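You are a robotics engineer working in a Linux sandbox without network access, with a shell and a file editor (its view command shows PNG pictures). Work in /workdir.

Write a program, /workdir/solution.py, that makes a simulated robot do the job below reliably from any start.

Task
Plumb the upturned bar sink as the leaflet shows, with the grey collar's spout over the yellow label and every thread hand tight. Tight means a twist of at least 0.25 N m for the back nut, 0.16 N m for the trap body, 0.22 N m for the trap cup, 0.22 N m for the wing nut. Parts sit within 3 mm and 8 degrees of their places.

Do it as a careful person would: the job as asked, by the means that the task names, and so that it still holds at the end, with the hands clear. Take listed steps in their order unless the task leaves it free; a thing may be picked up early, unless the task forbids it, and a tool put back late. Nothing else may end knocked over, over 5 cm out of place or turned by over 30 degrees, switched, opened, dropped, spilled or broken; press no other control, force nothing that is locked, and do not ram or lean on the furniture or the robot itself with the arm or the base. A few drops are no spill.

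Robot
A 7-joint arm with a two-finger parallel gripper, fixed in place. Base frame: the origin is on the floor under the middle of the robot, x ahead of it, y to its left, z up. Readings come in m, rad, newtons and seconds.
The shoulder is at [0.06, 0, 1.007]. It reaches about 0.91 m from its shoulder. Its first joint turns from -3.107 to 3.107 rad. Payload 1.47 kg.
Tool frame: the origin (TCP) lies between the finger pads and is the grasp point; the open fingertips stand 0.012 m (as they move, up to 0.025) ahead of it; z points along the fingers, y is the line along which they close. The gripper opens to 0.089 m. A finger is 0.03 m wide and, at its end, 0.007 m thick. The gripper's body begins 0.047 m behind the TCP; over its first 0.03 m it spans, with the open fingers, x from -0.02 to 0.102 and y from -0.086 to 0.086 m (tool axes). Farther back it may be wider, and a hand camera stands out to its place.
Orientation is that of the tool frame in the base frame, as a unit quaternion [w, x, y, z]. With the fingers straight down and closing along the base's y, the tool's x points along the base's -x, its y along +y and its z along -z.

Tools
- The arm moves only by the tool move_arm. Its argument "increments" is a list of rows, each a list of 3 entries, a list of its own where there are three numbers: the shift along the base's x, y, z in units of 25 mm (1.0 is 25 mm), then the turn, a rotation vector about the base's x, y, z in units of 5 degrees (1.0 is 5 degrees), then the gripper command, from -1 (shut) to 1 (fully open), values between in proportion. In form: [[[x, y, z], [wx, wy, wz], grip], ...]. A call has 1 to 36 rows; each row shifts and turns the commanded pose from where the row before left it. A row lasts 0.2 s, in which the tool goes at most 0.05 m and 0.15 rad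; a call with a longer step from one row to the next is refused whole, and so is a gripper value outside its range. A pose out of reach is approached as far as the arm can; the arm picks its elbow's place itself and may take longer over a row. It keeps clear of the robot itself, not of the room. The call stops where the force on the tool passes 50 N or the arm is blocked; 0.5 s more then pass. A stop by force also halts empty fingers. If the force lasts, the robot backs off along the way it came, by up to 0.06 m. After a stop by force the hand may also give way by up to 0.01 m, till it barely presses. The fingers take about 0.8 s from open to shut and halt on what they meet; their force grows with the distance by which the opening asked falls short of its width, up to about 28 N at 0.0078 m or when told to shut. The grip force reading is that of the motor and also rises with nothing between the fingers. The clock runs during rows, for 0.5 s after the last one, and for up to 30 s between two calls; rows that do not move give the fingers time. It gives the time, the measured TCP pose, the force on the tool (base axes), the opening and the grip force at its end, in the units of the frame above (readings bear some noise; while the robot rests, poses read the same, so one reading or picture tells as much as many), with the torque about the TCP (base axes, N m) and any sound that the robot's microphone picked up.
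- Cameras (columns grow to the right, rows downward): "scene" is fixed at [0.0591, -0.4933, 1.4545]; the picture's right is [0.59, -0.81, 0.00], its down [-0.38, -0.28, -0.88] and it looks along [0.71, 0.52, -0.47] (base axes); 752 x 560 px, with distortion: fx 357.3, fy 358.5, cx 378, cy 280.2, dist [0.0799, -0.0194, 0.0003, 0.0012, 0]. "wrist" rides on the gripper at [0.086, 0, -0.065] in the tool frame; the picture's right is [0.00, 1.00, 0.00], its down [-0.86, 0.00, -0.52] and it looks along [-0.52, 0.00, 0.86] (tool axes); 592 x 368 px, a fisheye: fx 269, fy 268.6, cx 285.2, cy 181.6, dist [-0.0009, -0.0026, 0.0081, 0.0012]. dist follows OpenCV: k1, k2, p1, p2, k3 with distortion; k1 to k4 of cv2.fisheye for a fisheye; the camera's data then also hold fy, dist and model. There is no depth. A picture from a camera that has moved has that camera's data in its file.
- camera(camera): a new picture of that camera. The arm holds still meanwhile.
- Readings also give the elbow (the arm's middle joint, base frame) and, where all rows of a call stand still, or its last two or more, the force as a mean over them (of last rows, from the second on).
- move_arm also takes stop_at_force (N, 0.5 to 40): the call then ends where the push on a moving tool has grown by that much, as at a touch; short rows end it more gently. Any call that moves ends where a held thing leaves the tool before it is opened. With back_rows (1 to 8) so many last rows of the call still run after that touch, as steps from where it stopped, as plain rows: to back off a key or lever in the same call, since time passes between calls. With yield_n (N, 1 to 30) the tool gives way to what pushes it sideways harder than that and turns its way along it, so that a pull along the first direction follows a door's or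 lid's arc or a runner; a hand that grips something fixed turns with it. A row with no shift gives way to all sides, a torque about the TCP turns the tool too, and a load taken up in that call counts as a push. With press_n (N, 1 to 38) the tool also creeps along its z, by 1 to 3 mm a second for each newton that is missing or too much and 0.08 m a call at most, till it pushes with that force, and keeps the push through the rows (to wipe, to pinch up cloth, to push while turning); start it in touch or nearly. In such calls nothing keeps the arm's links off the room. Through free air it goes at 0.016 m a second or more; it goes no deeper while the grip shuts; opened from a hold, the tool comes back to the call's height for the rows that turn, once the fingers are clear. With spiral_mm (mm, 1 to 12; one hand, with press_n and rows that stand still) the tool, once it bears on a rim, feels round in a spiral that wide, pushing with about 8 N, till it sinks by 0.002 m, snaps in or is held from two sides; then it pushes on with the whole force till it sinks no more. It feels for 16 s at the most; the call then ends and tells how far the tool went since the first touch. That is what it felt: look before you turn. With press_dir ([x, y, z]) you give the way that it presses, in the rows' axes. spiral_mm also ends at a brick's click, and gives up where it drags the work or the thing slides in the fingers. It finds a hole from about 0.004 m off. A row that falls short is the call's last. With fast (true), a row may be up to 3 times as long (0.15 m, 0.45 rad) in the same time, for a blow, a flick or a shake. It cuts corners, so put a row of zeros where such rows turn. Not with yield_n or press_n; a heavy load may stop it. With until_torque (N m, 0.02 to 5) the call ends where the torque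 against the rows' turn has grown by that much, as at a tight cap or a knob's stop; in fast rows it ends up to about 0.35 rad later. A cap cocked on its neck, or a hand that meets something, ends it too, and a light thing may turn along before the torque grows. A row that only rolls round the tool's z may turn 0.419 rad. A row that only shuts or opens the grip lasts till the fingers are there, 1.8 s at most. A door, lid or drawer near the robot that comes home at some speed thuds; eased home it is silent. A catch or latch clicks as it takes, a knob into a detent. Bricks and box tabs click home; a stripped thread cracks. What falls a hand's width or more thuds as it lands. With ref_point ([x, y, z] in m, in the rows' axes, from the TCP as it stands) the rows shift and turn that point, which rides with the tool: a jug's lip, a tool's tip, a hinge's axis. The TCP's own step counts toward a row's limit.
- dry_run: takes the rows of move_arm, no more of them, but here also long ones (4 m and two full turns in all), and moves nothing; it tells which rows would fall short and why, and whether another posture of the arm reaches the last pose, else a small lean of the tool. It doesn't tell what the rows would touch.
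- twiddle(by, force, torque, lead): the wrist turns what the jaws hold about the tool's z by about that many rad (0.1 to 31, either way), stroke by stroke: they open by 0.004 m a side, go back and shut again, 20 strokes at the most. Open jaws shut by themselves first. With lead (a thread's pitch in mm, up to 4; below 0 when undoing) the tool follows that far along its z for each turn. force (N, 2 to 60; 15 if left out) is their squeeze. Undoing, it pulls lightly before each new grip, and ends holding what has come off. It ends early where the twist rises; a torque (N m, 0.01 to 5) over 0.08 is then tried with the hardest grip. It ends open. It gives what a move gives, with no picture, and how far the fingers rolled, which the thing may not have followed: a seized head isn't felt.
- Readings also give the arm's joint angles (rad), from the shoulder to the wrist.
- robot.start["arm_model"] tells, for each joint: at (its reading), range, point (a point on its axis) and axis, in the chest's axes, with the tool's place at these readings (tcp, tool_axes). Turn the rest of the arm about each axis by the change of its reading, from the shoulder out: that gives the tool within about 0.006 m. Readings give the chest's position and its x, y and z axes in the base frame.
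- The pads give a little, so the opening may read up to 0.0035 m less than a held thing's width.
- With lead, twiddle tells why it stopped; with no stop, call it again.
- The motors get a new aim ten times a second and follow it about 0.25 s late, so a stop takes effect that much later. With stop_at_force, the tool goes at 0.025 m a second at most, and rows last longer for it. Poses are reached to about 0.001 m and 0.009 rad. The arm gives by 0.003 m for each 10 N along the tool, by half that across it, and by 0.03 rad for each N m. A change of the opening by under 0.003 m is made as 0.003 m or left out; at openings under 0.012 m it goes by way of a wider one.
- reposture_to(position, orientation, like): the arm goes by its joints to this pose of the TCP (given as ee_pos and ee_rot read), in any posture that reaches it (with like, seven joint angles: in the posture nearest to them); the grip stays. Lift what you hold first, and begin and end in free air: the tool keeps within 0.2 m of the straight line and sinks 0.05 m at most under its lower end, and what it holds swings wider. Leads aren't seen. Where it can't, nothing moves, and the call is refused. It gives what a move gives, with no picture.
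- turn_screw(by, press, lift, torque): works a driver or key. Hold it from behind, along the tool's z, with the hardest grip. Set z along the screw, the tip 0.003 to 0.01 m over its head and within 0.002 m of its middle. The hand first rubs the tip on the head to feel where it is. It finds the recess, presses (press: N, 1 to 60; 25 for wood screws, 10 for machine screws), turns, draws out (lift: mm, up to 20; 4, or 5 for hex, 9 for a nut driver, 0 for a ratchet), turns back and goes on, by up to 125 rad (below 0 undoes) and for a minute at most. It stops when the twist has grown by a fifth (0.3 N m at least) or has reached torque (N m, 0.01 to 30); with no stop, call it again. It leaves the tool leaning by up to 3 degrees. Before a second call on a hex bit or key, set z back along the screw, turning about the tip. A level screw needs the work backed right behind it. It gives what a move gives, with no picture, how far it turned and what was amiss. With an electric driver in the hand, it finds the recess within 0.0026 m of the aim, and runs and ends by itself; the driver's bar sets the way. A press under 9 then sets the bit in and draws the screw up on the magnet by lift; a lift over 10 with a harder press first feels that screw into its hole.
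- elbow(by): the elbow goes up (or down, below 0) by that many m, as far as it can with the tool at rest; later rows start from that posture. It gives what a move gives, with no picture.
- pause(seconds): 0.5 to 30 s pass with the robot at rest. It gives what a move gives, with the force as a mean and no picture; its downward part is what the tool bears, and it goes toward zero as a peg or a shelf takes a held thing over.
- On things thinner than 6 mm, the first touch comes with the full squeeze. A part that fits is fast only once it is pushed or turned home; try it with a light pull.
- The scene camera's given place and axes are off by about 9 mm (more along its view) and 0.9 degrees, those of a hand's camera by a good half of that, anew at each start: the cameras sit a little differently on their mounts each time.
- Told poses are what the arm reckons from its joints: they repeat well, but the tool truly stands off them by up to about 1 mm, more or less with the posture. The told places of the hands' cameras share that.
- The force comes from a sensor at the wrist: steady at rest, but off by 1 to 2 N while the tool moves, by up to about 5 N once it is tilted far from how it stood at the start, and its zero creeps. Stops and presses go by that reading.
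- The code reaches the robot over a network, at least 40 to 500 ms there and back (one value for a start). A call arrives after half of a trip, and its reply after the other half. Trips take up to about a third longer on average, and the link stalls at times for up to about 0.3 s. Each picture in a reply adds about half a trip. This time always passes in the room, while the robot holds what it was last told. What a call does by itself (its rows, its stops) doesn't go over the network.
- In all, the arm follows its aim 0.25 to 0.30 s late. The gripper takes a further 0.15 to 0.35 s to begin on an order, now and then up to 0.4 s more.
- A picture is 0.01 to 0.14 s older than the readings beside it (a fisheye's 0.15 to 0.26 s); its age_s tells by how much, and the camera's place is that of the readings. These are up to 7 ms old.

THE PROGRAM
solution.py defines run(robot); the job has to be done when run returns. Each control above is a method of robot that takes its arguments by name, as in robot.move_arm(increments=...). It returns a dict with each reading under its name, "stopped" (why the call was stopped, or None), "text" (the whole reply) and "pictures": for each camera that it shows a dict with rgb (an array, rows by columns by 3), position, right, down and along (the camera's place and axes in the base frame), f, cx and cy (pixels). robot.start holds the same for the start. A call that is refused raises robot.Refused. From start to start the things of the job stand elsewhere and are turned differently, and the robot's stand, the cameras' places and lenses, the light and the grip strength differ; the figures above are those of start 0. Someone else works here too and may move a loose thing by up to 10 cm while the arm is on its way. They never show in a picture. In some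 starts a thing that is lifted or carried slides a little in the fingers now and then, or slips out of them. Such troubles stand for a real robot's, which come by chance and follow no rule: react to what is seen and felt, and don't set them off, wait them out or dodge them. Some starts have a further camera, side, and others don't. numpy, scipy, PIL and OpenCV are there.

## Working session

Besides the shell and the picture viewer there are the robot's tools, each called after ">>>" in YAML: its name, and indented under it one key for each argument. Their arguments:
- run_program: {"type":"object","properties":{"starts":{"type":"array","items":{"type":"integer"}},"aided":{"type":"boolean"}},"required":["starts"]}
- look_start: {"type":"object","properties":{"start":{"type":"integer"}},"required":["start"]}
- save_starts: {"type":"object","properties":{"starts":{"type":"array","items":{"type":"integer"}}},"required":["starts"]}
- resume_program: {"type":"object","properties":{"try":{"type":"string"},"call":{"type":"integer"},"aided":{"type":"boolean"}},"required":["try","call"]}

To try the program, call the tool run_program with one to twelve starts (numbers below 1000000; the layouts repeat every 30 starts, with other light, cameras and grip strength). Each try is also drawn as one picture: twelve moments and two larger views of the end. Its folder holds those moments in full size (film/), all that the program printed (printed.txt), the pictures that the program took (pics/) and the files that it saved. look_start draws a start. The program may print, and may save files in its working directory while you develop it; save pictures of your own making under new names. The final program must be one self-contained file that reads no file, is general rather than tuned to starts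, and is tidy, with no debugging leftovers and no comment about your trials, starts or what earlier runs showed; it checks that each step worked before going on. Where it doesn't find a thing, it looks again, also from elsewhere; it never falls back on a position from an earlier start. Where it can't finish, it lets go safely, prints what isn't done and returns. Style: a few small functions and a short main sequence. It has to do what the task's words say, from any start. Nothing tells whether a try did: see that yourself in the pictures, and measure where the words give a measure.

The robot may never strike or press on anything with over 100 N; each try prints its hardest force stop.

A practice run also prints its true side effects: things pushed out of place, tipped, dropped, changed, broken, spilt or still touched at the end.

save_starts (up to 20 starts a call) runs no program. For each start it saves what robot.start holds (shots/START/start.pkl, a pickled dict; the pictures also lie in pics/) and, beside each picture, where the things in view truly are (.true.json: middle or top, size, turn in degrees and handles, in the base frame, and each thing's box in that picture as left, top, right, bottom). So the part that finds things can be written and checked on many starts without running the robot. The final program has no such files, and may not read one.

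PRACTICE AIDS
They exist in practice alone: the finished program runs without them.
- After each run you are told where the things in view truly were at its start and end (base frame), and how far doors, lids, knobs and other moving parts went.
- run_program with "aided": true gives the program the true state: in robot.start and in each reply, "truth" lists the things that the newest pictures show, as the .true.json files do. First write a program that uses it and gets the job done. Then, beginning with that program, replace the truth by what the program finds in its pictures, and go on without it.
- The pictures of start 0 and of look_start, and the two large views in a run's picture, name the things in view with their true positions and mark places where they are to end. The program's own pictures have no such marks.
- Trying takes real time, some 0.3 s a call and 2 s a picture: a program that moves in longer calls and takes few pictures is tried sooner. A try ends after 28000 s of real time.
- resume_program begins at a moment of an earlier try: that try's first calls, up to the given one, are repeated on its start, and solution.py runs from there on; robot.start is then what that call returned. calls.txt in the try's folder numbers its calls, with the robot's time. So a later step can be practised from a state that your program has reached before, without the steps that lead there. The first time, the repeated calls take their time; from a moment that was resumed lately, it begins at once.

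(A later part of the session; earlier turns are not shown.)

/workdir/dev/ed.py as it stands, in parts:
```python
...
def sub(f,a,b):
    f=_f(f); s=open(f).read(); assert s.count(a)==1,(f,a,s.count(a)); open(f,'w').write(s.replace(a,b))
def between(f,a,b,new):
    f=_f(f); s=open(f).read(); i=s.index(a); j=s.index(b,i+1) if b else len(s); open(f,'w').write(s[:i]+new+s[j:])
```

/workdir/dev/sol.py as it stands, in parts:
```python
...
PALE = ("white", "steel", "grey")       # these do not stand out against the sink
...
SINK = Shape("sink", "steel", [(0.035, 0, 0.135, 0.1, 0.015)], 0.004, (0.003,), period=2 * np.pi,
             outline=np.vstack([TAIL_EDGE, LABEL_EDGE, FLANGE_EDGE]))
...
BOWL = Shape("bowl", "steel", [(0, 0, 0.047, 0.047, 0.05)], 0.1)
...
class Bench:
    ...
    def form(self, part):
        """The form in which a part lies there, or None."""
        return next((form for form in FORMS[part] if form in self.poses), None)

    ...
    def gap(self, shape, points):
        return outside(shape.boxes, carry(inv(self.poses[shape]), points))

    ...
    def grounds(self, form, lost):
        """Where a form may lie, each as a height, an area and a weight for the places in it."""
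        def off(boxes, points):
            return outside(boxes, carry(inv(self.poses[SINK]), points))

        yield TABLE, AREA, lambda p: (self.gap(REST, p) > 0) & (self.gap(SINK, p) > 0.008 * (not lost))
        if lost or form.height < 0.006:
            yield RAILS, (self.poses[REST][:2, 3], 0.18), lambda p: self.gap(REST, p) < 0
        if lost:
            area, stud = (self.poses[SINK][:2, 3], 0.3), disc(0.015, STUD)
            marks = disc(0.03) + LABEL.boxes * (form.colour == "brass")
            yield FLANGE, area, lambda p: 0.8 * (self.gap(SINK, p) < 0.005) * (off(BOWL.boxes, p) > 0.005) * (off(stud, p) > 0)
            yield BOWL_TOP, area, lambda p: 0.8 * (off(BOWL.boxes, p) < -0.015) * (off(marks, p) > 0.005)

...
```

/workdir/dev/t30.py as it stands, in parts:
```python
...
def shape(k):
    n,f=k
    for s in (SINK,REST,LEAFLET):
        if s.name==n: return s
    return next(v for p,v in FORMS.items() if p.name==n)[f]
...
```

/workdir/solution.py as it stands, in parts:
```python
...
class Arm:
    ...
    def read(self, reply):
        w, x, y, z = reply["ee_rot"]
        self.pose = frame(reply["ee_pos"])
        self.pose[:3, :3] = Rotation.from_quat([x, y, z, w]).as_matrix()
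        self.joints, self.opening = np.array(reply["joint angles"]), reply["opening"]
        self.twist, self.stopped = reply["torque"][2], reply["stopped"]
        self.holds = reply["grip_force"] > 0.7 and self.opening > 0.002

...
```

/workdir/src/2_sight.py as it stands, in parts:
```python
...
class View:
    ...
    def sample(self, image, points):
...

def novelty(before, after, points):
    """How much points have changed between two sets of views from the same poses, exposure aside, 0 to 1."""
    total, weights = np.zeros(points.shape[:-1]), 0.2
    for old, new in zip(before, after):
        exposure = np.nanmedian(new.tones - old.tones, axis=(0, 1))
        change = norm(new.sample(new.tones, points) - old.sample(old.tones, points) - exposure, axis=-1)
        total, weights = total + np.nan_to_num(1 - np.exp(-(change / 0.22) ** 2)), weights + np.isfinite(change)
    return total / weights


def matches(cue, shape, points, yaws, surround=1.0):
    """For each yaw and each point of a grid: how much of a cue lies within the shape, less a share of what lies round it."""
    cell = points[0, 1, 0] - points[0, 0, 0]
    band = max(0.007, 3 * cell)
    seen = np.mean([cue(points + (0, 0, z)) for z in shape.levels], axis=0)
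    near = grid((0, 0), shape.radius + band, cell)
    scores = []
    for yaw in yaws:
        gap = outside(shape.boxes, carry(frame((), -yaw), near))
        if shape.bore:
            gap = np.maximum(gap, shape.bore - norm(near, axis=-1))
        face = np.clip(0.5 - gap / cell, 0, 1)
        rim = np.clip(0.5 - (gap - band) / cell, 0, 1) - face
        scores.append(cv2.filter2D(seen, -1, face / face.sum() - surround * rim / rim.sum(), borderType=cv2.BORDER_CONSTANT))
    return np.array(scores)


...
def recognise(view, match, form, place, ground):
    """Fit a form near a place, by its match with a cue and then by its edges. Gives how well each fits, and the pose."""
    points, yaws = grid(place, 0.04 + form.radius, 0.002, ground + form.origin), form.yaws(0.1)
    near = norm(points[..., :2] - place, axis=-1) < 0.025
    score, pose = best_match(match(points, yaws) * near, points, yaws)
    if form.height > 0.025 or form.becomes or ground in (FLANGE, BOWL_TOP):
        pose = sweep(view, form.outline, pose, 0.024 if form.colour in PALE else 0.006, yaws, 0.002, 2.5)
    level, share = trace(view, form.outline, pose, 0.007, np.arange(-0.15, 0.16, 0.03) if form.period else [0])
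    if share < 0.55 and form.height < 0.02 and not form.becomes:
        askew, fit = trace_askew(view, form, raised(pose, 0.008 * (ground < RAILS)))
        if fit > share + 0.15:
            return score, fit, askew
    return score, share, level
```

```bash
cd /workdir; cat src/5_*
```

```text
# ---------------------------------------------------------------- picking up and setting down

TILTS = (0, 0.09, 0.17, 0.27, 0.38, 0.5, 0.6, 0.68, 0.76, 0.84)


@dataclass
class Hold:
    """A way to hold a part."""
    part: Part
    inside: np.ndarray          # the part's pose in the tool frame
    width: float                # of what is between the fingers
    opening: float              # with which they come and go
    final: bool                 # whether the part can go to its place like this
    cost: float

    @property
    def hang(self):
        """How far the fingers or the part reach from the TCP."""
        return max(0.025, norm(self.inside[:3, 3]))

    def corners(self, tool):
        """The corners of the part at a tool pose, as balls of no size."""
        points = [(x + ahead * (half_x + rounding), y + aside * (half_y + rounding), z) for x, y, half_x, half_y, rounding in self.part.boxes
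                  for ahead, aside, z in product((-1, 1), (-1, 1), (-self.part.origin, self.part.height))]
        return np.c_[carry(tool @ self.inside, points), np.zeros(len(points))]

    def tool(self, pos, yaw):
        """The tool pose that holds the part level at pos while the hand faces yaw."""
        tool = inv(self.inside)
        facing = tool[:2, 0] + tool[:2, 2]
        return frame(pos, yaw - np.arctan2(facing[1], facing[0])) @ tool


def alike(part, pose, yaw):
    """Of the poses in which a part looks the same, the one that is turned nearest to a yaw."""
    turn = yaw - heading(pose)
    return pose @ frame((), part.period * round(turn / part.period) if part.period else turn)


def pinch(point, ground, yaw, tilt, roll, width):
    """The tool pose that puts the fingertips at a point, or as near to it as the ground lets them."""
    edge = min(0.015, 0.0025 / max(np.sin(tilt), 0.01))
    lowest = ground + 0.001 + edge * abs(np.sin(tilt))
    return hand((*point[:2], max(point[2], lowest)), yaw, tilt, roll) @ frame((0.015 - edge, 0, -tip(width)))


def directions(bench, part, turn, sunk, on_rails):
    """Yaws of the hand that suit a part, each with how far it is off the best one."""
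    pose, rails = bench.poses[part], heading(bench.poses[REST])
    if part.along:
        axis, skews = heading(pose) + turn, (0,) if part.becomes else (0, -0.4, 0.4, -0.8, 0.8)
    elif sunk:
        axis, skews = rails, (0, -0.12, 0.12)
    else:
        yaws = bench.arm.bearing(pose[:3, 3]) + np.arange(-2.8, 2.9, 0.2)
        return [(yaw, 0) for yaw in yaws if not on_rails or abs(np.sin(yaw - rails)) > 0.55]
    return [(axis + flip + skew, abs(skew)) for flip, skew in product((0, np.pi), skews)]


def holds(bench, part, grip, spare):
    """The ways to take a part where it lies, each with its tool pose. If it lies askew, the hand leans with it and
    keeps away from its low side."""
    (grip_x, turn, width), lying = grip, bench.poses[part]
    level = frame(lying[:3, 3], heading(lying))
    ground, slant = level[2, 3] - part.origin, lying @ inv(level)
    on_rails = abs(ground - RAILS) < 0.001 and slant_of(lying) < 0.001
    sunk = on_rails and part is WASHER and not spare
    rolls = (0, -0.13, 0.13, -0.26, 0.26, -0.45, 0.45) if part.becomes and part.along else (0,)
    for (yaw, skew), tilt, roll, side in product(directions(bench, part, turn, sunk, on_rails), {part.tilt, *TILTS}, rolls, part.sides):
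        pose = alike(part, level, yaw)
        across = frame((), yaw)[:3, 1]
        held = width / 2 - np.sqrt(part.bore ** 2 - 0.015 ** 2) if side else width
        opening = 0.05 if skew > 0.2 else held + (0.01 if side else 0.012 if part is WING_NUT else 0.015)
        point = carry(pose, (grip_x, 0, part.tips)) + side * (width - held) / 2 * across
        lowest = ground - 0.008 * sunk + (held / 2 + 0.015) * abs(np.sin(roll))
        if lowest > point[2] + 0.007:
            continue
        tool = pinch(point, lowest, yaw, tilt, roll, held)
        final = (tilt <= 0.17 if part is WASHER else tilt == part.tilt) and skew < 0.2 and bool(side) == part.soft
        final = final and (not part.becomes or not spare and np.cos(yaw - heading(pose)) > 0)
        uphill = slant[2, :3] @ across
        cost = 2 * (not final) + abs(tilt) * (1 + 4 * part.soft) + skew + abs(roll) + 0.25 * abs(side)
        cost += 0.05 * abs(wrap(yaw - bench.arm.bearing(point))) + 8 * (-side * uphill if side else abs(uphill))
        cost += 0.2 * abs(np.sin(yaw - heading(pose))) * (part is COLLAR)
        cost += 0.5 * sum(norm(point - place) < 0.04 and np.cos(yaw - tried) > 0.8 for place, tried in bench.missed)
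        yield Hold(part, inv(tool) @ pose, held, opening, final, cost), slant @ tool


def over_part(hold, tool):
    """The pose from which a part is looked at before it is taken."""
    return raised(tool, hold.part.height - hold.part.tips + 0.045)


def line_of_sight(hold, tool):
    """Balls along the way from the camera over a part down to the part."""
    lens, place = carry(over_part(hold, tool), CAMERA), carry(tool, hold.inside[:3, 3])
    return np.linspace((*lens, 0.015), (*place, 0), 20)[:-1]


def spares_spout(hold):
    """Whether the fingers keep off the spout of a part that has one."""
    tips = np.vstack([hand_balls(width, inv(hold.inside)) for width in (hold.opening, hold.width)])
    has_spout = hold.part in (COLLAR, BODY) or len(hold.part.boxes) > 2
    return not has_spout or prism_gap(tips[tips[:, 3] < 0.005], np.eye(4), hold.part.boxes[-1:], 1) > 0.003


def choose_hold(bench, step, part):
    """The best hold that the arm reaches with room for the hand, and its tool pose."""
    arm, pose = bench.arm, bench.poses[part]
    ground = pose[2, 3] - part.origin
    but = (part, REST) if part.soft or slant_of(pose) > 0.001 else (part,)
    usual = (part.grip_x, 0, part.width)
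    for margin, (spare, grip) in product((0.002, -0.006), enumerate([usual, *(part.spare_grips or [usual])])):
        rooms = [(bench.clearance(hand_balls(hold.opening, tool), but, ground), hold, tool)
                 for hold, tool in holds(bench, part, grip, spare) if spares_spout(hold)]
        for room, hold, tool in sorted(rooms, key=lambda option: option[1].cost - 50 * min(option[0], 0.012)):
            if (room > margin and arm.reaches(tool) and arm.reaches(over_part(hold, tool))
                    and bench.clearance(arm.balls(tool, hold.opening), but, ground) > margin
                    and (margin < 0 or bench.clearance(line_of_sight(hold, tool), but, ground) > 0)
                    and (part is not step.part or not hold.final or approach(bench, step, hold, 0.05) is not None)):
                return hold, tool
    del bench.poses[part]
    raise Trouble("the hand finds no room to take it")


def hover(bench, step):
    """Choose a hold and look at the part from just above it; choose anew if it lies otherwise than was thought."""
    for leeway in (0.3, 0.3, 0.5, 0.8):
        hold, tool = choose_hold(bench, step, bench.form(step.part))
        bench.arm.travel(over_part(hold, tool), bench.cruise(), hold.opening)
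        bench.locate(step.part)
        if hold.part in bench.poses:
            thought = tool @ hold.inside
            pose = bench.poses[hold.part] = alike(hold.part, bench.poses[hold.part], heading(thought))
            if norm(between(thought, pose) * (0, 0, 60, 2, 2, 1)) < leeway:
                return hold, pose @ inv(hold.inside)
    raise Trouble("it cannot be made out")


def pick_up(bench, step):
    arm, (hold, tool) = bench.arm, hover(bench, step)
    part, pose = hold.part, bench.poses.pop(hold.part)
    bench.missed.append((pose[:3, 3], heading(tool)))
    above = raised(tool, part.height - part.tips + 0.012)
    arm.move(above)
    arm.settle(above, hold.inside[:3, 3])
    thin = part.height < 0.006 and carry(inv(hold.inside), (0, 0, tip(hold.width)))[2] > 0
    advance = max(tip(hold.width) - tip(hold.opening), 0)
    touched = arm.feel(raised(tool, -advance - 0.003 * thin), 3)
    short = (arm.pose - tool)[2, 3]
    if touched and short > 0.002:
        raise Trouble("the fingers met something on the way down")
    arm.go(raised(tool, short + max(advance + 0.0004, 0.001)) if touched or thin else tool)
    if not arm.clamp(hold.width, curved=hold.width < part.bore):
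        raise Trouble("the fingers did not close on it")
    across = hold.inside[1, 3]
    hold.inside = inv(arm.pose) @ pose
    hold.inside[1, 3] = across
    bench.held = hold
    bench.missed.pop()


def check_hold(bench, view):
    """See where the level part sits in the fingers, as it may have slid down."""
    hold, arm = bench.held, bench.arm
    if not arm.holds:
        raise Trouble("it slipped out of the fingers")
    taken = arm.pose @ hold.inside
    note("hold", hold.part, taken)
    fits = [trace(view, hold.part.outline, raised(taken, -slid), 0.004) for slid in np.arange(-0.002, 0.009, 0.002)]
    pose, share = min(fits, key=lambda fit: norm((fit[0] - taken)[:2, 3]) + 0.3 * abs(fit[0] - taken)[2, 3] - 0.008 * fit[1])
    note("plan", hold.part, pose, share=share, shift=1000 * (inv(arm.pose) @ pose - hold.inside)[:3, 3])
    if share < 0.25:
        raise Trouble("it sits askew in the fingers")
    hold.inside = inv(arm.pose) @ pose


def let_go(bench):
    bench.arm.grip(bench.held.opening)
    bench.held = None


def low_way(bench, goal, bow):
    """Poses and postures that carry the held part to over a goal, no higher than the things near it ask and bowing in
    towards the robot by some way, or None if the arm cannot go like that."""
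    arm, hold, way = bench.arm, bench.held, []

    def balls(pose, joints):
        return np.vstack([arm.balls(pose, hold.width, joints), hold.corners(pose)])

    if arm.posture(goal) is None:
        return None
    shift, turns = (goal - arm.aim)[:3, 3] * (1, 1, 0), arm.posture(goal) - arm.joints
    for share in np.linspace(0, 1, int(max((norm(shift) + 2 * bow) / 0.08, (norm(turns[4:]) + abs(turns[0])) / 0.5)) + 2):
        joints = arm.joints + share * turns
        pose = arm.chain(joints)[0]
        pose[:3, 3] = arm.aim[:3, 3] + share * shift
        pose = arm.outwards(pose, -2 * bow * np.sqrt(share * (1 - share)))
        pose = raised(pose, max(bench.headroom(balls(pose, joints)), (goal - pose)[2, 3] - RAMP * (1 - share) * norm(shift)))
        way.append((pose, arm.posture(pose, joints)))
        if way[-1][1] is None:
            return None
    passing = [joints for start, end in zip(way, way[1:]) for joints in np.linspace(start[1], end[1], 8)]
    return way if all(bench.clearance(balls(arm.chain(joints)[0], joints)) > 0.002 for joints in passing) else None


def bring(bench, *goals):
    """Take the hand to the last of some poses: low if it carries a part, else high and by way of them all."""
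    arm, hold = bench.arm, bench.held
    way = hold and next(filter(None, (low_way(bench, goals[-1], bow) for bow in (0, 0.1, 0.2))), None)
    note("way", SINK, goals[-1], low=[round(p[2, 3], 3) for p, _ in (way or [])], j=arm.joints)
    if way:
        arm.go(way[0][0], step=0.025)
        for pose, joints in way[1:]:
            arm.swing(pose, joints)
        note("way", SINK, goals[-1], j=arm.joints - arm.posture(goals[-1]))
        arm.move(goals[-1], stop_at_force=8)
    else:
        for goal in goals:
            arm.travel(goal, bench.cruise(hold.hang if hold else 0.025))


def parking(bench, hold):
    """An open place with room for hand and wrist: the tool pose that sets the part there, and an upright one high by it."""
    arm, best = bench.arm, (0.002, None)
    for place, turn in product(bench.open_places()[:100], (-1.05, 1.05, -1.57, 1.57)):
        yaw = arm.bearing(place) + turn
        goal = hold.tool(place + (0, 0, hold.part.origin), yaw)
        room = bench.clearance(np.vstack([arm.balls(goal, hold.opening), hold.corners(goal)])) if arm.reaches(goal) else 0
        best = max(best, (room, goal, hand(place + (0, 0, 0.1), yaw)), key=lambda option: option[0])
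        if room > 0.02:
            break
    if best[1] is None:
        raise Trouble("there is no open place for it")
    return best[1], arm.way_up(best[2], bench.cruise(hold.hang))[-1]


def set_aside(bench):
    """Stand the held part on an open place, where the upright hand can take it."""
    arm, hold = bench.arm, bench.held
    if hold.part.becomes and hold.final:
        hold.part, hold.inside, hold.final = hold.part.becomes, hold.inside @ hold.part.laid, False
    goal, upright = parking(bench, hold)
    bring(bench, upright, raised(goal, 0.045))
    arm.feel(raised(goal, -0.006), 3)
    if not arm.holds:
        raise Trouble("it slipped out of the fingers")
    pose = arm.pose @ hold.inside
    let_go(bench)
    bench.poses[hold.part] = frame((*pose[:2, 3], TABLE + hold.part.origin), heading(pose))
    arm.move(raised(arm.aim, 0.03), step=0.01)
    arm.travel(upright, upright[2, 3])


def rake(bench, form, place):
    """Push what lies at a place a little way into the open with the shut fingers, so that it settles where it can be taken."""
    arm, ground, options = bench.arm, place[2] - form.origin, []
    for way, side, (tilt, aside) in product(np.arange(0, 6.2, 0.3), (-1, 1), ((0, 0), (0, 0.012), (0.38, 0.012), (0.38, 0.022), (0.68, 0.022))):
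        path = frame((*place[:2], ground), way)
        points = carry(path, [(x, -side * aside, 0) for x in np.linspace(-form.radius - 0.018, 0.03, 5)])
        tools = [pinch(point, ground + min(0.005, form.height / 2), way + side * np.pi / 2, tilt, 0, 0) for point in points]
        room = bench.clearance(np.vstack([hand_balls(0, tool) for tool in tools]), (), ground)
        end = carry(path, (0.04 + form.radius, 0, 0))
        worth = min(bench.clearance(np.array([[*end, 0]]), (), ground), 0.05) + min(bench.inland(end), 0.15) - aside
        options += [(worth + 5 * min(room, 0.006), tools[0], tools[-1])] * int(room > 0)
    for _, start, end in sorted(options, key=lambda option: -option[0]):
        if all(arm.reaches(tool) and bench.clearance(arm.balls(tool, 0), (), ground) > 0 for tool in (start, end, raised(start, 0.08))):
            arm.travel(raised(start, 0.08), bench.cruise(), 0)
            if not arm.feel(start, 3):
                arm.feel(end, 5)
            arm.go(frame(-0.1 * (end - start)[:3, 3]) @ raised(arm.aim, 0.01))
            return


def seek(bench, step):
    """Look closely at the likeliest places of a lost part, and rake one that fails twice. Tells whether it was found."""
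    for _ in range(4):
        form = bench.find_lost(step.part)
        if not form:
            break
        place = bench.poses[form][:3, 3]
        try:
            return bool(hover(bench, step))
        except Trouble:
            bench.poses.pop(bench.form(step.part), None)
            bench.in_vain.append(place)
        if any(norm(place - other) < 0.02 for other in bench.in_vain[:-1]):
            note("rake", form, frame(place))
            rake(bench, form, place)
            break
    return False


def fetch(bench, step):
    """Take a step's part in a hold that fits its place, by way of open places if need be."""
    if step.part.colour in PALE and not bench.before:
        bench.before = bench.look_at_sink()
    for _ in range(6):
        pick_up(bench, step)
        if bench.held.final and bench.held.part is step.part:
            return
        set_aside(bench)
    raise Trouble("no hold fits its place")
```

```bash
cd /workdir; cat src/6_*; cat dev/build.py; cat dev/ed.py; cat dev/t34.py
```

```text
# ---------------------------------------------------------------- fitting

ATTEMPTS = 8
FIRST_STROKE = 1.2      # turned under a light push, so that a thread catches
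FORK = 0.013            # opening of the fingers astride the wing nut's wings
FORK_PLAY = 0.3
HOOK_SLANT = 0.18       # of a rubber ring that is hooked over its post
PUSHES = [(0, 22), (1.57, 25), (0.8, 30), (-0.8, 38)]      # turn of the hand, force


def facings(bench, step):
    """Yaws in which the hand may work at a step's place, the best first: at the tail, the way that a held part is going."""
    sink = bench.poses[SINK]
    if step.part is WING_NUT:
        return heading(sink) + FIRST_STROKE / 2 + np.array([0, np.pi])
    if step.post:
        return heading(sink) + np.array([0, -0.1, 0.1, -0.2, 0.2, -0.3, 0.3, -0.45, 0.45])
    way = (sink - bench.arm.aim)[:3, 3] * bool(bench.held)
    return sorted(bench.arm.bearing(sink[:3, 3]) + np.array([0, 0.6, -0.6, 1.2, -1.2, 1.8, -1.8]), key=lambda yaw: -way @ frame((), yaw)[:3, 0])


def roomiest(bench, step, tools, width, turns=(0,)):
    """Of some poses, the first that the arm reaches with room for the hand and for some turns of the wrist, or None."""
    arm, but = bench.arm, () if step.post else (SINK,)
    tools = [tool for tool in tools if arm.reaches(tool) and max(abs(arm.posture(tool)[6] + turns)) < WRIST_LIMIT + 0.05]
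    rooms = [min(bench.clearance(arm.balls(tool, width) + (0, 0, 0.005, 0), but), 0.006) for tool in tools]
    return tools[np.argmax(rooms)] if tools and max(rooms) > -0.002 else None


def approach(bench, step, hold, spare=0.0):
    """The tool pose at which the held part comes to rest on its place with some turn of the wrist to spare, or None."""
    foot = bench.post(step, step.rests)
    if step.yaw is None:
        tools = [hold.tool(foot, yaw) for yaw in facings(bench, step)]
    else:
        tools = [frame(foot, heading(bench.poses[SINK]) + step.yaw) @ inv(hold.inside)]
    return roomiest(bench, step, tools, hold.opening, (-spare, FIRST_STROKE * bool(step.turn) + spare))


def sight_post(bench, step, tool, mouth):
    """Come to over a tool pose at a step's place and follow the sink by a mouth there. Gives the picture."""
    if step.post and not bench.held:
        bring(bench, raised(tool, bench.cruise(0) - tool[2, 3]))
        bench.track_sink(bench.look(), mouth)
        bench.arm.move(tool)
    else:
        bring(bench, tool if step.post else tool @ frame((-0.05, 0, 0)))
    view = bench.look()
    bench.track_sink(view, mouth)
    return view


def line_up(bench, step):
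    """Carry the held part to just over its place. Gives the pose at which it will rest."""
    arm, hold = bench.arm, bench.held
    goal = approach(bench, step, hold)
    if goal is None:
        raise Trouble("the hand finds no room at its place")
    check_hold(bench, sight_post(bench, step, raised(goal, step.rim - step.rests + 0.045), step.mouth))
    if step.yaw is None:
        goal = hold.tool(bench.post(step, step.rests), heading(goal))
    else:
        goal = frame(bench.post(step, step.rests), heading(bench.poses[SINK]) + step.yaw) @ inv(hold.inside)
    if step.part.soft:
        goal = hooked(goal, hold)
    arm.move(raised(goal, step.rim - step.rests + 0.025), step=0.015)
    above = raised(goal, step.rim - step.rests + 0.007 + 0.005 * step.part.soft)
    arm.move(above, step=0.01, stop_at_force=5)
    arm.settle(above, hold.inside[:3, 3])
    return goal


def lower(bench, step, goal):
    """Let a rigid part down over its post, feeling for the way if it catches."""
    arm, hold = bench.arm, bench.held

    def high():
        return (arm.pose @ hold.inside)[2, 3] > step.rests + 0.002

    arm.feel(goal, step=0.002)
    if high():
        arm.send((0, 0, 0), (0, 0, 0), 8, press_n=4)
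    if high() and (arm.pose @ hold.inside)[2, 3] > step.rim - 0.004:
        arm.send((0, 0, 0), (0, 0, 0), 3, press_n=8, spiral_mm=3)
    if high():
        arm.feel(raised(arm.pose, goal[2, 3] - arm.pose[2, 3] - 0.003), 10, step=0.002)
    if high():
        raise Trouble("it does not go down over its place")
    felt = (arm.pose @ hold.inside)[:2, 3] - bench.post(step, 0)[:2]
    bench.poses[SINK] = frame(felt) @ bench.poses[SINK]


def hooked(tool, hold):
    """The tool pose that slants a ring about its middle, its free side low and a little beyond the post."""
    side = np.sign(hold.inside[1, 3])
    middle = frame(hold.inside[:3, 3])
    return tool @ middle @ frame((0, 0.002 * side, 0), 0, 0, HOOK_SLANT * side) @ inv(middle)


def hook_on(bench, step, goal):
    """Lower a slanted rubber ring till the finger in it is on the rim, and draw its free side against the post."""
    arm, hold = bench.arm, bench.held
    back = unit((goal[:3, 3] - carry(goal, hold.inside[:3, 3] * (0, 1, 0))) * (1, 1, 0))
    arm.feel(raised(goal, -0.005), 3, step=0.002)
    note("hook", step.part, arm.pose @ hold.inside)
    if (arm.pose @ hold.inside)[2, 3] > step.rim + 0.002:
        raise Trouble("it does not go over its post")
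    arm.go(frame(0.003 * back) @ raised(goal, (arm.pose - goal)[2, 3]), step=0.001)
    arm.feel(raised(arm.aim, -0.003), 3, step=0.002)
    note("hook", step.part, arm.pose @ hold.inside)


def put_on(bench, step):
    """Bring a step's part onto its post, start its thread if it has one, and let go."""
    arm = bench.arm
    fetch(bench, step)
    goal = line_up(bench, step)
    (hook_on if step.part.soft else lower)(bench, step, goal)
    if step.turn:
        foot = carry(arm.pose, bench.held.inside[:3, 3]) - arm.pose[:3, 3]
        arm.roll(FIRST_STROKE, 0.12, press_n=4, until_torque=0.15, ref_point=foot.tolist())
    bench.turned = FIRST_STROKE
    let_go(bench)


def foot_height(bench, step):
    """How far down its thread a part has come."""
    return step.rests + (step.seat - step.rests) * min(bench.turned / step.turn, 1) if step.turn else step.seat


def look_again(bench, step):
    """Follow the sink with the part on its post. Gives the picture."""
    arm, part, foot = bench.arm, step.part, foot_height(bench, step)
    top = max(step.rim + 0.005, foot + part.height)
    tool = roomiest(bench, step, [hand(bench.post(step, top + 0.065), yaw) for yaw in facings(bench, step)], arm.width)
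    if tool is None:
        raise Trouble("the hand finds no room at its place")
    mouth = step.mouth if part.crown is None else placed(part.crown, frame((0, 0, foot - TABLE)))
    return sight_post(bench, step, tool, mouth)


def aim_spout(bench, step):
    """Look where the collar's spout points, and turn the collar till it is over the label."""
    arm, part, yaw = bench.arm, step.part, heading(bench.poses[SINK]) + step.yaw
    grip = hand(bench.post(step, step.seat + part.tips + tip(part.width)), yaw)
    for _ in range(4):
        arm.travel(raised(grip, 0.08), bench.cruise(), part.width + 0.015)
        pose, share = trace(bench.look(), part.outline, frame(bench.post(step, step.seat), yaw), 0.003, np.arange(-0.5, 0.5, 0.03))
        off = wrap(heading(pose) - yaw)
        note("spout", part, pose, share=share, off=np.degrees(off))
        if arm.feel(grip @ frame((), -off)) or not arm.clamp(part.width) or share < 0.25:
            raise Trouble("it is not on its seat")
        arm.roll(off, 0.05)
        arm.grip(part.width + 0.015)
        if abs(off) < 0.05:
            return
    raise Trouble("its spout does not come over the label")


def push_home(bench, step):
    """Push a part down with the fingertips until it is felt on its seat, harder and from other sides if it sticks."""
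    arm, part, facing = bench.arm, step.part, heading(bench.arm.aim)
    top = step.seat + part.height
    for turn, force in PUSHES:
        sides = [hand(bench.post(step, top + tip(step.push)), facing + turn * part.soft - flip) for flip in (0, np.pi)]
        goal = roomiest(bench, step, sorted(sides, key=lambda side: abs(wrap(heading(side) - facing))), step.push)
        if goal is None:
            continue
        clear = raised(goal, max(step.rim - top, 0) + 0.015)
        arm.roll(arm.posture(goal)[6] - arm.joints[6])
        arm.move(clear, step.push, still=2)
        arm.settle(clear, (0, 0, 0))
        arm.feel(raised(goal, -0.0004 * force - 0.002), force)
        over = arm.pose[2, 3] - tip(arm.opening) - top
        note("push", part, arm.pose, over=1000 * over)
        if arm.go(clear, step.push + 0.012, step=0.015):
            arm.move(clear, step=0.015)
        if abs(over) < 0.0022:
            return
        if over < 0:
            raise Trouble("it is not on its post")
    raise Trouble("it does not go down to its seat")


def stroke(arm, step, free_run, zero):
    """Turn on to the wrist's limit: briskly for a free run, then slowly, and in small steps once the twist rises.
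    Tells whether the thread is tight."""
    lead, small_steps = (step.rests - step.seat) / step.turn, 0
    if free_run > 0.2:
        arm.roll(min(free_run, WRIST_LIMIT - arm.joints[6]), 0.25, lead, until_torque=0.15)
    for _ in range(60):
        if arm.twist - zero >= step.twist:
            return True
        room = WRIST_LIMIT - arm.joints[6]
        if room < 0.05:
            break
        small_steps = 6 if arm.stopped or arm.twist - zero > 0.09 else small_steps - 1
        if small_steps > 0:
            arm.roll(0.03, still=2)
        else:
            arm.roll(min(room, 2.3), 0.065, lead, until_torque=0.08)
    return False


def grip_again(bench, step, foot):
    """Turn the open hand back and grip a round part anew. Gives the twist that the open hand reads."""
    arm, part = bench.arm, step.part
    arm.grip(part.width + 0.013)
    arm.roll(-WRIST_LIMIT - arm.joints[6])
    goal = hand(bench.post(step, foot + part.tips + tip(part.width)), heading(arm.aim))
    arm.move(raised(goal, max((arm.aim - goal)[2, 3], 0)))
    arm.move(goal, stop_at_force=6)
    arm.settle(goal, (0, 0, 0))
    zero = arm.twist
    if not arm.clamp(part.width):
        raise Trouble("it is not on its place")
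    return zero


def fork_again(bench, step, foot, wings):
    """Lift the fingers off the wing nut, turn back and set them astride its wings, which lie about along the yaw wings."""
    arm, low = bench.arm, bench.post(step, foot + 0.0125 + tip(FORK))
    arm.move(raised(arm.aim, max(low[2] + 0.013 - arm.aim[2, 3], 0)))
    start = (arm.joints[6] + wrap(heading(arm.pose) - wings) + WRIST_LIMIT) % np.pi - WRIST_LIMIT
    arm.roll(start - arm.joints[6])
    for yaw in heading(arm.aim) - np.array([0, 0.3, 0.6, -0.3, -0.6]):
        arm.move(raised(hand(low, yaw), 0.013), FORK, still=2, stop_at_force=8)
        zero = arm.twist
        if not arm.feel(hand(low, yaw)) or arm.pose[2, 3] < low[2] + 0.002:
            return zero
    raise Trouble("the fingers do not go astride its wings")


def tighten(bench, step, view):
    """Screw a part down stroke by stroke until the wrist feels the twist asked."""
    arm, part, play = bench.arm, step.part, FORK_PLAY * (step.part is WING_NUT)
    if play:
        seen, share = trace(view, part.outline, frame(bench.post(step, foot_height(bench, step))), 0.003, part.yaws(0.1))
        note("wings", part, seen, share=share, brass=likeness([view], bench.white_point, part.colour, placed(circle(0.0067, 0.011), seen)[None, :, :3]).mean())
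        if likeness([view], bench.white_point, part.colour, placed(circle(0.0067, 0.011), seen)[None, :, :3]).mean() < 0.1:
            raise Trouble("it is not on its post")
        wings = heading(seen)
    limit, tight = max(bench.turned, step.turn) + 10, False
    while not tight and bench.turned < limit:
        foot = foot_height(bench, step)
        zero = fork_again(bench, step, foot, wings) if play else grip_again(bench, step, foot)
        start = arm.joints[6]
        tight = stroke(arm, step, step.turn - bench.turned - 2, zero)
        bench.turned += arm.joints[6] - start - play
        wings = heading(arm.pose) + play
        note("stroke", step.part, arm.pose, turned=bench.turned, twist=arm.twist - zero)
    if play:
        arm.roll(-play)
    else:
        arm.grip(part.width + 0.013)
    if not tight or bench.turned < 0.75 * step.turn:
        raise Trouble("its thread does not run to a tight seat")


def finish(bench, step):
    """Bring a part that is on its post to its seat."""
    bench.top = max(bench.top, step.rests + step.part.height)
    view = look_again(bench, step)
    if step.part is COLLAR:
        aim_spout(bench, step)
    if step.push:
        push_home(bench, step)
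    if step.turn:
        tighten(bench, step, view)


def free_hand(bench):
    arm = bench.arm
    arm.aim = arm.pose
    if bench.held and arm.holds:
        set_aside(bench)
    elif arm.holds:
        arm.grip(arm.opening + 0.012)
    bench.held = None


def fit(bench, step):
    """Do a step. After any trouble, look at the whole table again. A part that was let go on its post is twice taken
    to be there, and so is one that lies nowhere else."""
    bench.turned, bench.in_vain, bench.missed, bench.before, bench.after, on_post = 0.0, [], [], [], [], 0
    for attempt in range(ATTEMPTS):
        try:
            if attempt or not bench.form(step.part):
                free_hand(bench)
                bench.survey((0, 0.12, -0.12)[attempt % 3], step.part if attempt and not bench.form(step.part) else None)
            if not on_post and (bench.form(step.part) or seek(bench, step)):
                put_on(bench, step)
                on_post = 2
            finish(bench, step)
        except (Trouble, bench.arm.robot.Refused) as trouble:
            print(f"{step.part.name}: {trouble}")
            on_post = max(on_post - 1, 0)
        else:
            bench.loose.remove(step.part)
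            bench.stack.append((disc(step.part.radius, step.post), step.seat + step.part.height))
            note("fitted", step.part, None)
            return True
    return False


def withdraw(bench):
    """Put down whatever is still held, and lift the hand clear."""
    arm = bench.arm
    try:
        free_hand(bench)
    except (Trouble, arm.robot.Refused):
        arm.feel(raised(arm.pose, TABLE - arm.pose[2, 3]), 3, step=0.02)
        arm.grip(arm.opening + 0.012)
    for pose in arm.way_up(arm.pose, bench.cruise(0.06)):
        arm.go(pose)


def run(robot):
    bench, to_do = Bench(Arm(robot)), list(STEPS)
    while to_do and fit(bench, to_do[0]):
        to_do.pop(0)
    withdraw(bench)
    print(f"Not done: {', '.join(step.part.name for step in to_do)}" if to_do else "All parts are fitted.")
import glob,sys
s=''.join(open(f).read() for f in sorted(glob.glob('/workdir/src/[0-9]_*.py')))
open('/workdir/dev/sol.py','w').write(s)
if len(sys.argv)>1:
    for f in sys.argv[2:]: s+='\n\n'+open(f).read()
    open('/workdir/solution.py','w').write(s)
import glob
def _f(f): return glob.glob(f'/workdir/src/{f}*')[0] if not f.startswith(('src/','dev/')) else '/workdir/'+f
def sub(f,a,b):
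    f=_f(f); s=open(f).read(); assert s.count(a)==1,(f,a,s.count(a)); open(f,'w').write(s.replace(a,b))
def between(f,a,b,new):
    f=_f(f); s=open(f).read(); i=s.index(a); j=s.index(b,i+1) if b else len(s); open(f,'w').write(s[:i]+new+s[j:])
# on-sink scores for the disc, true place against best false place
from t30 import *
import glob
C=[]
if not os.path.exists('disc.pkl'):
  for run in sorted(os.path.basename(r) for r in glob.glob('/workdir/runs/0[45][90]_*') if r[-12:-9] in('049','050')):
    M=meta(run); T=triples(M); B=None; seen=set()
    for t in T:
        if t[0]['who']=='': B=t; continue
        tr=[x for m in t for x in m['truth'] if x['name']=='clamp disc']
        if not B or not tr: continue
        S=t[0]['poses'][('sink',0)]; p=carry(inv(S),tr[0]['centre']); k=tuple(np.round(p,2))
        if outside(SINK.boxes,p)>0 or norm(p[:2]-(STUD,0))<0.01 or sum(1 for s in seen if s[0]==k)>1: continue
        seen.add((k,t[0]['n'])); C.append((run,B,t,np.array(tr[0]['centre']),S))
  pickle.dump(C,open('disc.pkl','wb'))
C=pickle.load(open('disc.pkl','rb'))
def nov(before,after,thr,points):
    total, weights = np.zeros(points.shape[:-1]), 0.2
    for old, new in zip(before, after):
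        exposure = np.nanmedian((new.tones - old.tones)[::4,::4], axis=(0, 1))
        change = norm(new.sample(new.tones, points) - old.sample(old.tones, points) - exposure, axis=-1)
        change = np.minimum(change, norm(new.sample(new.tones, points) - old.sample(old.tones, points), axis=-1) + (old.sample(old.rgb, points).max(-1) < 245))
        total, weights = total + np.nan_to_num(1 - np.exp(-(change / thr) ** 2)), weights + np.isfinite(change)
    return total / weights
def nov2(before,after,thr,points):
    total, weights = np.zeros(points.shape[:-1]), 0.2
    for old, new in zip(before, after):
        gain = np.median((new.rgb + 4) / (old.rgb + 4), axis=(0, 1))
        then, now = (np.minimum(k * (v.sample(v.rgb, points) + 4), 255 * np.minimum(gain, 1)) for k, v in ((gain, old), (1, new)))
        change = norm(np.log(now / then), axis=-1) / 3 ** 0.5
        total, weights = total + np.nan_to_num(1 - np.exp(-(change / thr) ** 2)), weights + np.isfinite(change)
    return total / weights
for run,B,A,c,S in C:
    b,a=[view(m) for m in B],[view(m) for m in A]; o=[]
    for f,thr,sur in((nov,0.22,0.3),(nov2,0.15,0.3),(nov2,0.1,0.3),(nov2,0.1,0),(nov2,0.07,0.3)):
        P=grid(S[:2,3],0.25,0.003,FLANGE); L=carry(inv(S),P)
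        sc=matches(partial(f,b,a,thr),DISC,P,[0],sur)[0]*(outside(SINK.boxes,L)<0.005)*(outside(BOWL.boxes,L)>0.005)*(outside(disc(0.015,STUD),L)>0)
        d=norm(P[...,:2]-c[:2],axis=-1)
        P2=grid(S[:2,3],0.25,0.003,BOWL_TOP)
        s2=matches(partial(f,b,a,thr),DISC,P2,[0],sur)[0]*(outside(BOWL.boxes,L)<-0.015)*(norm(L[...,:2],axis=-1)>0.035)
        t=sc*(d<0.03); o.append(f"{t.max():.2f}({1000*d.flat[t.argmax()]:2.0f})/{(sc*(d>0.05)).max():.2f}/{s2.max():.2f}")
    print(run[-3:],A[0]['n'],*o,sep='  ')
```

```bash
cd /workdir/dev; cp -r ../src /tmp/src_050; cat > p.py <<'EOF'
from ed import *
between('2_','def novelty(','def matches(','''def novelty(before, after, points):
    """How much points have changed between two sets of views from the same poses, exposure aside, 0 to 1."""
    total, weights = np.zeros(points.shape[:-1]), 0.2
    for old, new in zip(before, after):
        gain = np.median((new.rgb[::4, ::4] + 4) / (old.rgb[::4, ::4] + 4), axis=(0, 1))
        then = np.minimum(gain * (old.sample(old.rgb, points) + 4), 255 * np.minimum(gain, 1))
        now = np.minimum(new.sample(new.rgb, points) + 4, 255 * np.minimum(gain, 1))
        change = norm(np.log(now / then), axis=-1)
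        total, weights = total + np.nan_to_num(1 - np.exp(-(change / 0.17) ** 2)), weights + np.isfinite(change)
    return total / weights


''')
sub('2_','0.024 if form.colour in PALE else 0.006','0.024 if form.colour in PALE else 0.012')
sub('4_','lambda p: 0.8 * (self.gap(SINK, p) < 0.005) * (off(BOWL.boxes, p) > 0.005) * (off(stud, p) > 0)','lambda p: (self.gap(SINK, p) < 0.005) & (off(BOWL.boxes, p) > 0.005) & (off(stud, p) > 0)')
sub('4_','lambda p: 0.8 * (off(BOWL.boxes, p) < -0.015) * (off(marks, p) > 0.005)','lambda p: (off(BOWL.boxes, p) < -0.015) & (off(marks, p) > 0.005)')
EOF
python3 p.py; cd ..; python3 dev/build.py; cd dev; cat t30.py; python3 t34.py; cat shim.py; ls; ls ../runs | tail -20
```

```text
# find_lost on saved views
from t28 import *
from t6 import R
import time
def shape(k):
    n,f=k
    for s in (SINK,REST,LEAFLET):
        if s.name==n: return s
    return next(v for p,v in FORMS.items() if p.name==n)[f]
def rebuild(run,M,B,A):
    st=pickle.load(open('/workdir/shots/3/start.pkl','rb')); b=Bench(Arm(R(st)))
    i=next(i for i,m in enumerate(M) if m is A[0] or m['n']==A[0]['n'])
    b.mount=A[0]['mount'].copy(); b.views=[view(m) for m in M[i-7:i]]
    b.white_point, points = table_tone(b.views), grid(*AREA, 0.01, TABLE)
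    b.bare=points[cv2.erode(likeness(b.views, b.white_point, "table", points), np.ones((11, 11), np.uint8)) > 0.5]
    b.poses={shape(k):v.copy() for k,v in A[0]['poses'].items()}
    b.before,b.after=[view(m) for m in B],[view(m) for m in A]
    return b,i
if __name__=='__main__':
  for arg in sys.argv[1:]:
    run,n,name=arg.split(':'); M=meta(run); part=next(p for p in FORMS if name in p.name)
    B,A=next((B,A) for B,A in pairs(run) if A[0]['n']==int(n))
    b,i=rebuild(run,M,B,A)
    tr=[t for m in M[i-7:i+3] for t in m['truth'] if t['name']==part.name][-1]
    sol.note=lambda tag,f,p,**k: print(' ',tag,np.round(p[:3,3],3),round(np.degrees(heading(p))),k)
    print(arg,np.round(origin(tr)[:3,3],3),round(np.degrees(heading(origin(tr)))),tr['tilt'])
    for _ in range(3):
        f=b.find_lost(part)
        if not f: break
        if not b.in_vain:
            for v in b.after:
                keep=b.poses[f]; b.look=lambda: v
                try: b.locate(part)
                except Trouble as e: print('  ',e)
                b.poses.pop(b.form(part),None); b.poses[f]=keep
        b.in_vain.append(b.poses[f][:3,3])
273  172  0.34(14)/0.06/0.08  0.40(14)/0.07/0.05  0.50(14)/0.13/0.10  0.59(14)/0.15/0.10  0.58(15)/0.19/0.16
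273  224  0.44(13)/0.12/0.09  0.49(13)/0.13/0.09  0.58(13)/0.18/0.11  0.72(11)/0.24/0.15  0.63(12)/0.24/0.18
273  265  0.44(11)/0.09/0.07  0.49(14)/0.10/0.07  0.58(12)/0.15/0.10  0.72( 9)/0.20/0.13  0.64(14)/0.20/0.15
273  373  0.16(16)/0.13/0.08  0.21(18)/0.14/0.07  0.26(20)/0.20/0.10  0.31(20)/0.25/0.12  0.32(19)/0.25/0.15
274  179  0.57( 2)/0.03/0.04  0.62( 7)/0.03/0.05  0.66(10)/0.06/0.07  0.83( 7)/0.12/0.11  0.68(15)/0.11/0.11
274  240  0.19(14)/0.04/0.04  0.26(16)/0.06/0.07  0.35(16)/0.11/0.11  0.41(13)/0.13/0.14  0.43(16)/0.17/0.16
274  305  0.24(15)/0.05/0.06  0.33(15)/0.06/0.08  0.42(15)/0.11/0.12  0.50(15)/0.13/0.15  0.49(18)/0.17/0.16
275  252  0.45( 3)/0.06/0.04  0.48( 9)/0.09/0.04  0.57(12)/0.13/0.07  0.71( 9)/0.18/0.09  0.62(12)/0.19/0.10
275  338  0.44( 3)/0.31/0.04  0.47(11)/0.32/0.03  0.56(13)/0.33/0.06  0.69( 9)/0.38/0.08  0.63(15)/0.35/0.09
275  407  0.45( 4)/0.05/0.04  0.47( 8)/0.07/0.03  0.56(13)/0.12/0.05  0.69(10)/0.14/0.07  0.63(14)/0.17/0.09
276  267  0.36(16)/0.08/0.09  0.36(16)/0.07/0.07  0.46(16)/0.12/0.12  0.52(16)/0.16/0.13  0.54(17)/0.18/0.17
276  325  0.44(13)/0.07/0.06  0.46(13)/0.08/0.06  0.50(13)/0.12/0.10  0.56(13)/0.14/0.11  0.54(13)/0.17/0.16
277  188  0.38(10)/0.10/0.07  0.42(13)/0.11/0.08  0.51(12)/0.16/0.12  0.63( 8)/0.18/0.14  0.59(14)/0.22/0.18
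277  248  0.21(14)/0.11/0.10  0.28(12)/0.12/0.09  0.39(17)/0.17/0.15  0.49(15)/0.19/0.16  0.49(14)/0.22/0.21
277  311  0.22(13)/0.09/0.06  0.29(18)/0.10/0.07  0.41(18)/0.14/0.10  0.51(17)/0.16/0.13  0.50(19)/0.19/0.16
277  503  0.23(14)/0.09/0.09  0.32(14)/0.10/0.09  0.42(14)/0.15/0.14  0.52(14)/0.17/0.17  0.52(14)/0.19/0.21
278  183  0.23(16)/0.05/0.06  0.26(16)/0.07/0.08  0.33(16)/0.12/0.12  0.36(14)/0.13/0.14  0.40(16)/0.17/0.17
278  241  0.19(13)/0.04/0.04  0.23(13)/0.05/0.05  0.29(13)/0.09/0.08  0.33(13)/0.10/0.10  0.35(13)/0.13/0.12
278  317  0.23(13)/0.05/0.05  0.25(13)/0.07/0.07  0.32(16)/0.12/0.10  0.35(13)/0.13/0.12  0.39(16)/0.16/0.14
279  188  0.32(13)/0.06/0.07  0.38(16)/0.07/0.07  0.49(19)/0.12/0.12  0.60(16)/0.15/0.15  0.57(19)/0.18/0.19
279  312  0.20(15)/0.07/0.08  0.28(15)/0.08/0.10  0.39(15)/0.13/0.16  0.47(15)/0.17/0.20  0.47(15)/0.19/0.22
280  166  0.23(11)/0.05/0.06  0.27(11)/0.07/0.08  0.32(11)/0.11/0.11  0.35(11)/0.14/0.13  0.37(11)/0.18/0.14
280  276  0.25(17)/0.06/0.07  0.31(17)/0.07/0.08  0.39(18)/0.11/0.12  0.44(17)/0.14/0.15  0.47(18)/0.17/0.16
281  176  0.43(14)/0.11/0.03  0.46(14)/0.13/0.03  0.51(14)/0.15/0.06  0.58(14)/0.18/0.06  0.57(14)/0.17/0.09
281  229  0.37(17)/0.09/0.04  0.41(17)/0.11/0.04  0.47(17)/0.13/0.07  0.53(15)/0.16/0.07  0.53(17)/0.15/0.11
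281  280  0.42(10)/0.05/0.13  0.45(10)/0.06/0.14  0.48(13)/0.09/0.15  0.56(12)/0.11/0.19  0.51(15)/0.11/0.17
282  179  0.25(14)/0.08/0.08  0.31(14)/0.09/0.09  0.36(14)/0.15/0.13  0.42(12)/0.16/0.16  0.41(14)/0.20/0.18
282  237  0.24(13)/0.09/0.07  0.29(13)/0.09/0.09  0.35(13)/0.13/0.12  0.38(13)/0.15/0.16  0.40(13)/0.18/0.17
282  290  0.49(13)/0.07/0.07  0.54(13)/0.10/0.09  0.60(13)/0.15/0.12  0.73(13)/0.18/0.16  0.63(14)/0.20/0.16
283  343  0.17(17)/0.06/0.05  0.25(17)/0.06/0.08  0.37(17)/0.10/0.12  0.45(16)/0.11/0.16  0.48(17)/0.15/0.16
283  404  0.18(15)/0.04/0.05  0.26(17)/0.05/0.08  0.38(16)/0.08/0.13  0.46(15)/0.10/0.16  0.48(16)/0.13/0.17
284  179  0.16(12)/0.07/0.06  0.21(12)/0.08/0.06  0.29(12)/0.13/0.09  0.34(19)/0.15/0.12  0.39(19)/0.18/0.13
284  234  0.16(12)/0.05/0.05  0.21(13)/0.05/0.07  0.31(17)/0.09/0.10  0.36(17)/0.12/0.12  0.41(17)/0.13/0.13
import time as _time, traceback as _tb
_T={'meta':[], 'last':{}, 'n':0, 'things':[]}
_log=open('log.txt','w')
def _w(*a):
    print(*a,file=_log); _log.flush()
def _truth(shape,pose):
    c=[t for t in _T['things'] if t['name'] in shape.name or shape.name in t['name']]
    if not c: return None
    t=min(c,key=lambda t:norm(np.array(t['centre'])-pose[:3,3]) if pose is not None else -t['centre'][2])
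    return t
def _origin(t):
    c=np.array(t['centre'],float); y=np.radians(t['yaw']); u=np.array([np.cos(y),np.sin(y),0]); v=np.array([-u[1],u[0],0])
    if t['name']=='bar sink': return c-0.035*u-(0,0,0.078),y
    if t['name']=='overflow collar': return c+0.014*u-(0,0,0.009),y+np.pi
    if t['name']=='trap body': return (c-0.016*u-0.008*v,y+np.pi/2) if t['tilt']>45 else (c-0.016*v-(0,0,0.037),y+np.pi)
    return c-(0,0,t['size'][2]/2),y
def _form(k): return next((f.index(k) for f in FORMS.values() if k in f),0)
def note(tag,shape,pose,**k):
    s=f"## {tag} {shape.name} "+' '.join(f'{a}={np.round(b,2).tolist()}' for a,b in k.items())
    if tag=='fitted':
        _R.camera(camera='wrist') if _T['aided'] else None
        s+=' '+' | '.join(f"{t['name']} {t['centre']} {t['yaw']} {t['tilt']}" for t in _T['things'] if t['name'] in shape.name or t['name']=='bar sink')
        s+=f" t={_T.get('time')} n={_T['n']}"
    elif tag not in('stroke','push'):
        t=_truth(shape,pose); s+=f" at {np.round(pose[:3,3],4)} yaw {np.degrees(heading(pose)):.1f}"
        if t:
            o,y=_origin(t); s+=f" ERR {np.round(1000*(pose[:3,3]-o),1)} {np.degrees(wrap(heading(pose)-y)):.1f} tilt {t['tilt']}"
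    _w(s)
class _Spy:
    def __init__(s,r): s.r=r; s.start=r.start; s.Refused=r.Refused
    def __getattr__(s,name):
        def call(**k):
            who='>'.join(f.name for f in _tb.extract_stack()[:-1] if f.name in globals() and f.name not in('run','_run','fit','put_on','fetch','finish','_pick') or f.name in('travel','settle','survey','feel','grip','roll'))
            try: r=getattr(s.r,name)(**k)
            except s.Refused as e: _w('REFUSED',who,name,e); raise
            _T['n']+=1; _T['last']=r
            if name=='camera':
                _T['things']=r.get('truth',[]); _w(_T['n'],who,'camera')
                b=_T.get('bench'); h=b and b.held
                _T['meta'].append(dict(n=_T['n'],who=who,truth=_T['things'],mount=b and b.mount.copy(),pose=b and b.arm.pose.copy(),opening=b and b.arm.opening,white=b and b.white_point,
                    held=h and (h.part.name,_form(h.part),h.inside.copy()),poses=b and {(k.name,_form(k)):v.copy() for k,v in b.poses.items()}))
                import pickle; pickle.dump(_T['meta'],open('meta.pkl','wb'))
                return r
            _T['time']=r['time']
            w,x,y,z=r['ee_rot']; R=Rotation.from_quat([x,y,z,w]).as_matrix()
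            extra=[l for l in r['text'].split('\n') if l.split(':')[0] not in ('time','ee_pos','ee_rot','wrist_force','torque','opening','grip_force','joint angles','elbow','chest position','chest axes','mean force','stopped','joints allow a turn about the tool\'s z of') and l!=r['stopped']]
            _w(_T['n'],f"{r['time']}",who,name[:3],*[a for a in k if a in('press_n','spiral_mm')],r['ee_pos'],f"y{np.arctan2(R[1,0],R[0,0]):.2f} t{np.degrees(np.arccos(np.clip(-R[2,2],-1,1))):.0f} j{r['joint angles'][6]:.2f} F{r['wrist_force']} T{r['torque'][2]} o{r['opening']} g{r['grip_force']}",('STOP '+r['stopped'][:110]) if r['stopped'] else '',*extra)
            return r
        return call
_run=run
_init=Bench.__init__
def _i(s,arm): _init(s,arm); _T['bench']=s
Bench.__init__=_i
_pick=pick_up
def pick_up(bench,step):
    _pick(bench,step)
    if _T['aided']: _R.camera(camera='wrist'); note('took',bench.held.part,bench.arm.pose@bench.held.inside)
def print(*a,**k):
    import builtins
    builtins.print(*a,**k)
    if 'file' not in k: _w('@@',*a)
def run(robot):
    global _R
    _R=_Spy(robot); _T['aided']='truth' in robot.start
    _run(_R)
ba.py
base.py
build.py
cal.pkl
cam.py
d1.npy
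d1b.npy
data.py
disc.pkl
drops.py
drops2.py
drops3.py
drops4.py
ed.py
exp.py
head.py
kin.py
lay.py
leaf.py
lg.py
m2.py
m3.py
meas.py
off.py
p.py
par.py
q.py
sheet.py
shim.py
show.py
slips.py
sol.py
start1.py
sum.py
t.py
t1.py
t10.py
t11.py
t12.py
t13.py
t14.py
t15.py
t16.py
t17.py
t18.py
t19.py
t2.py
t20.py
t21.py
t22.py
t23.py
t23b.py
t24.py
t25.py
t26.py
t27.py
t28.py
t29.py
t3.py
t30.py
t31.py
t32.py
t33.py
t34.py
t4.py
t5.py
t6.py
t7.py
t8.py
t9.py
tab.py
tables.pkl
v0.py
v1.py
vis.py
wing.pkl
047_start265
047_start266
048_start267
048_start268
048_start269
048_start270
048_start271
048_start272
049_start273
049_start274
049_start275
049_start276
049_start277
049_start278
050_start279
050_start280
050_start281
050_start282
050_start283
050_start284
```

```bash
cd /workdir; python3 dev/build.py x dev/shim.py; python3 -c "import ast;ast.parse(open('solution.py').read())"; tail -5 solution.py
```

```text
    if 'file' not in k: _w('@@',*a)
def run(robot):
    global _R
    _R=_Spy(robot); _T['aided']='truth' in robot.start
    _run(_R)
```

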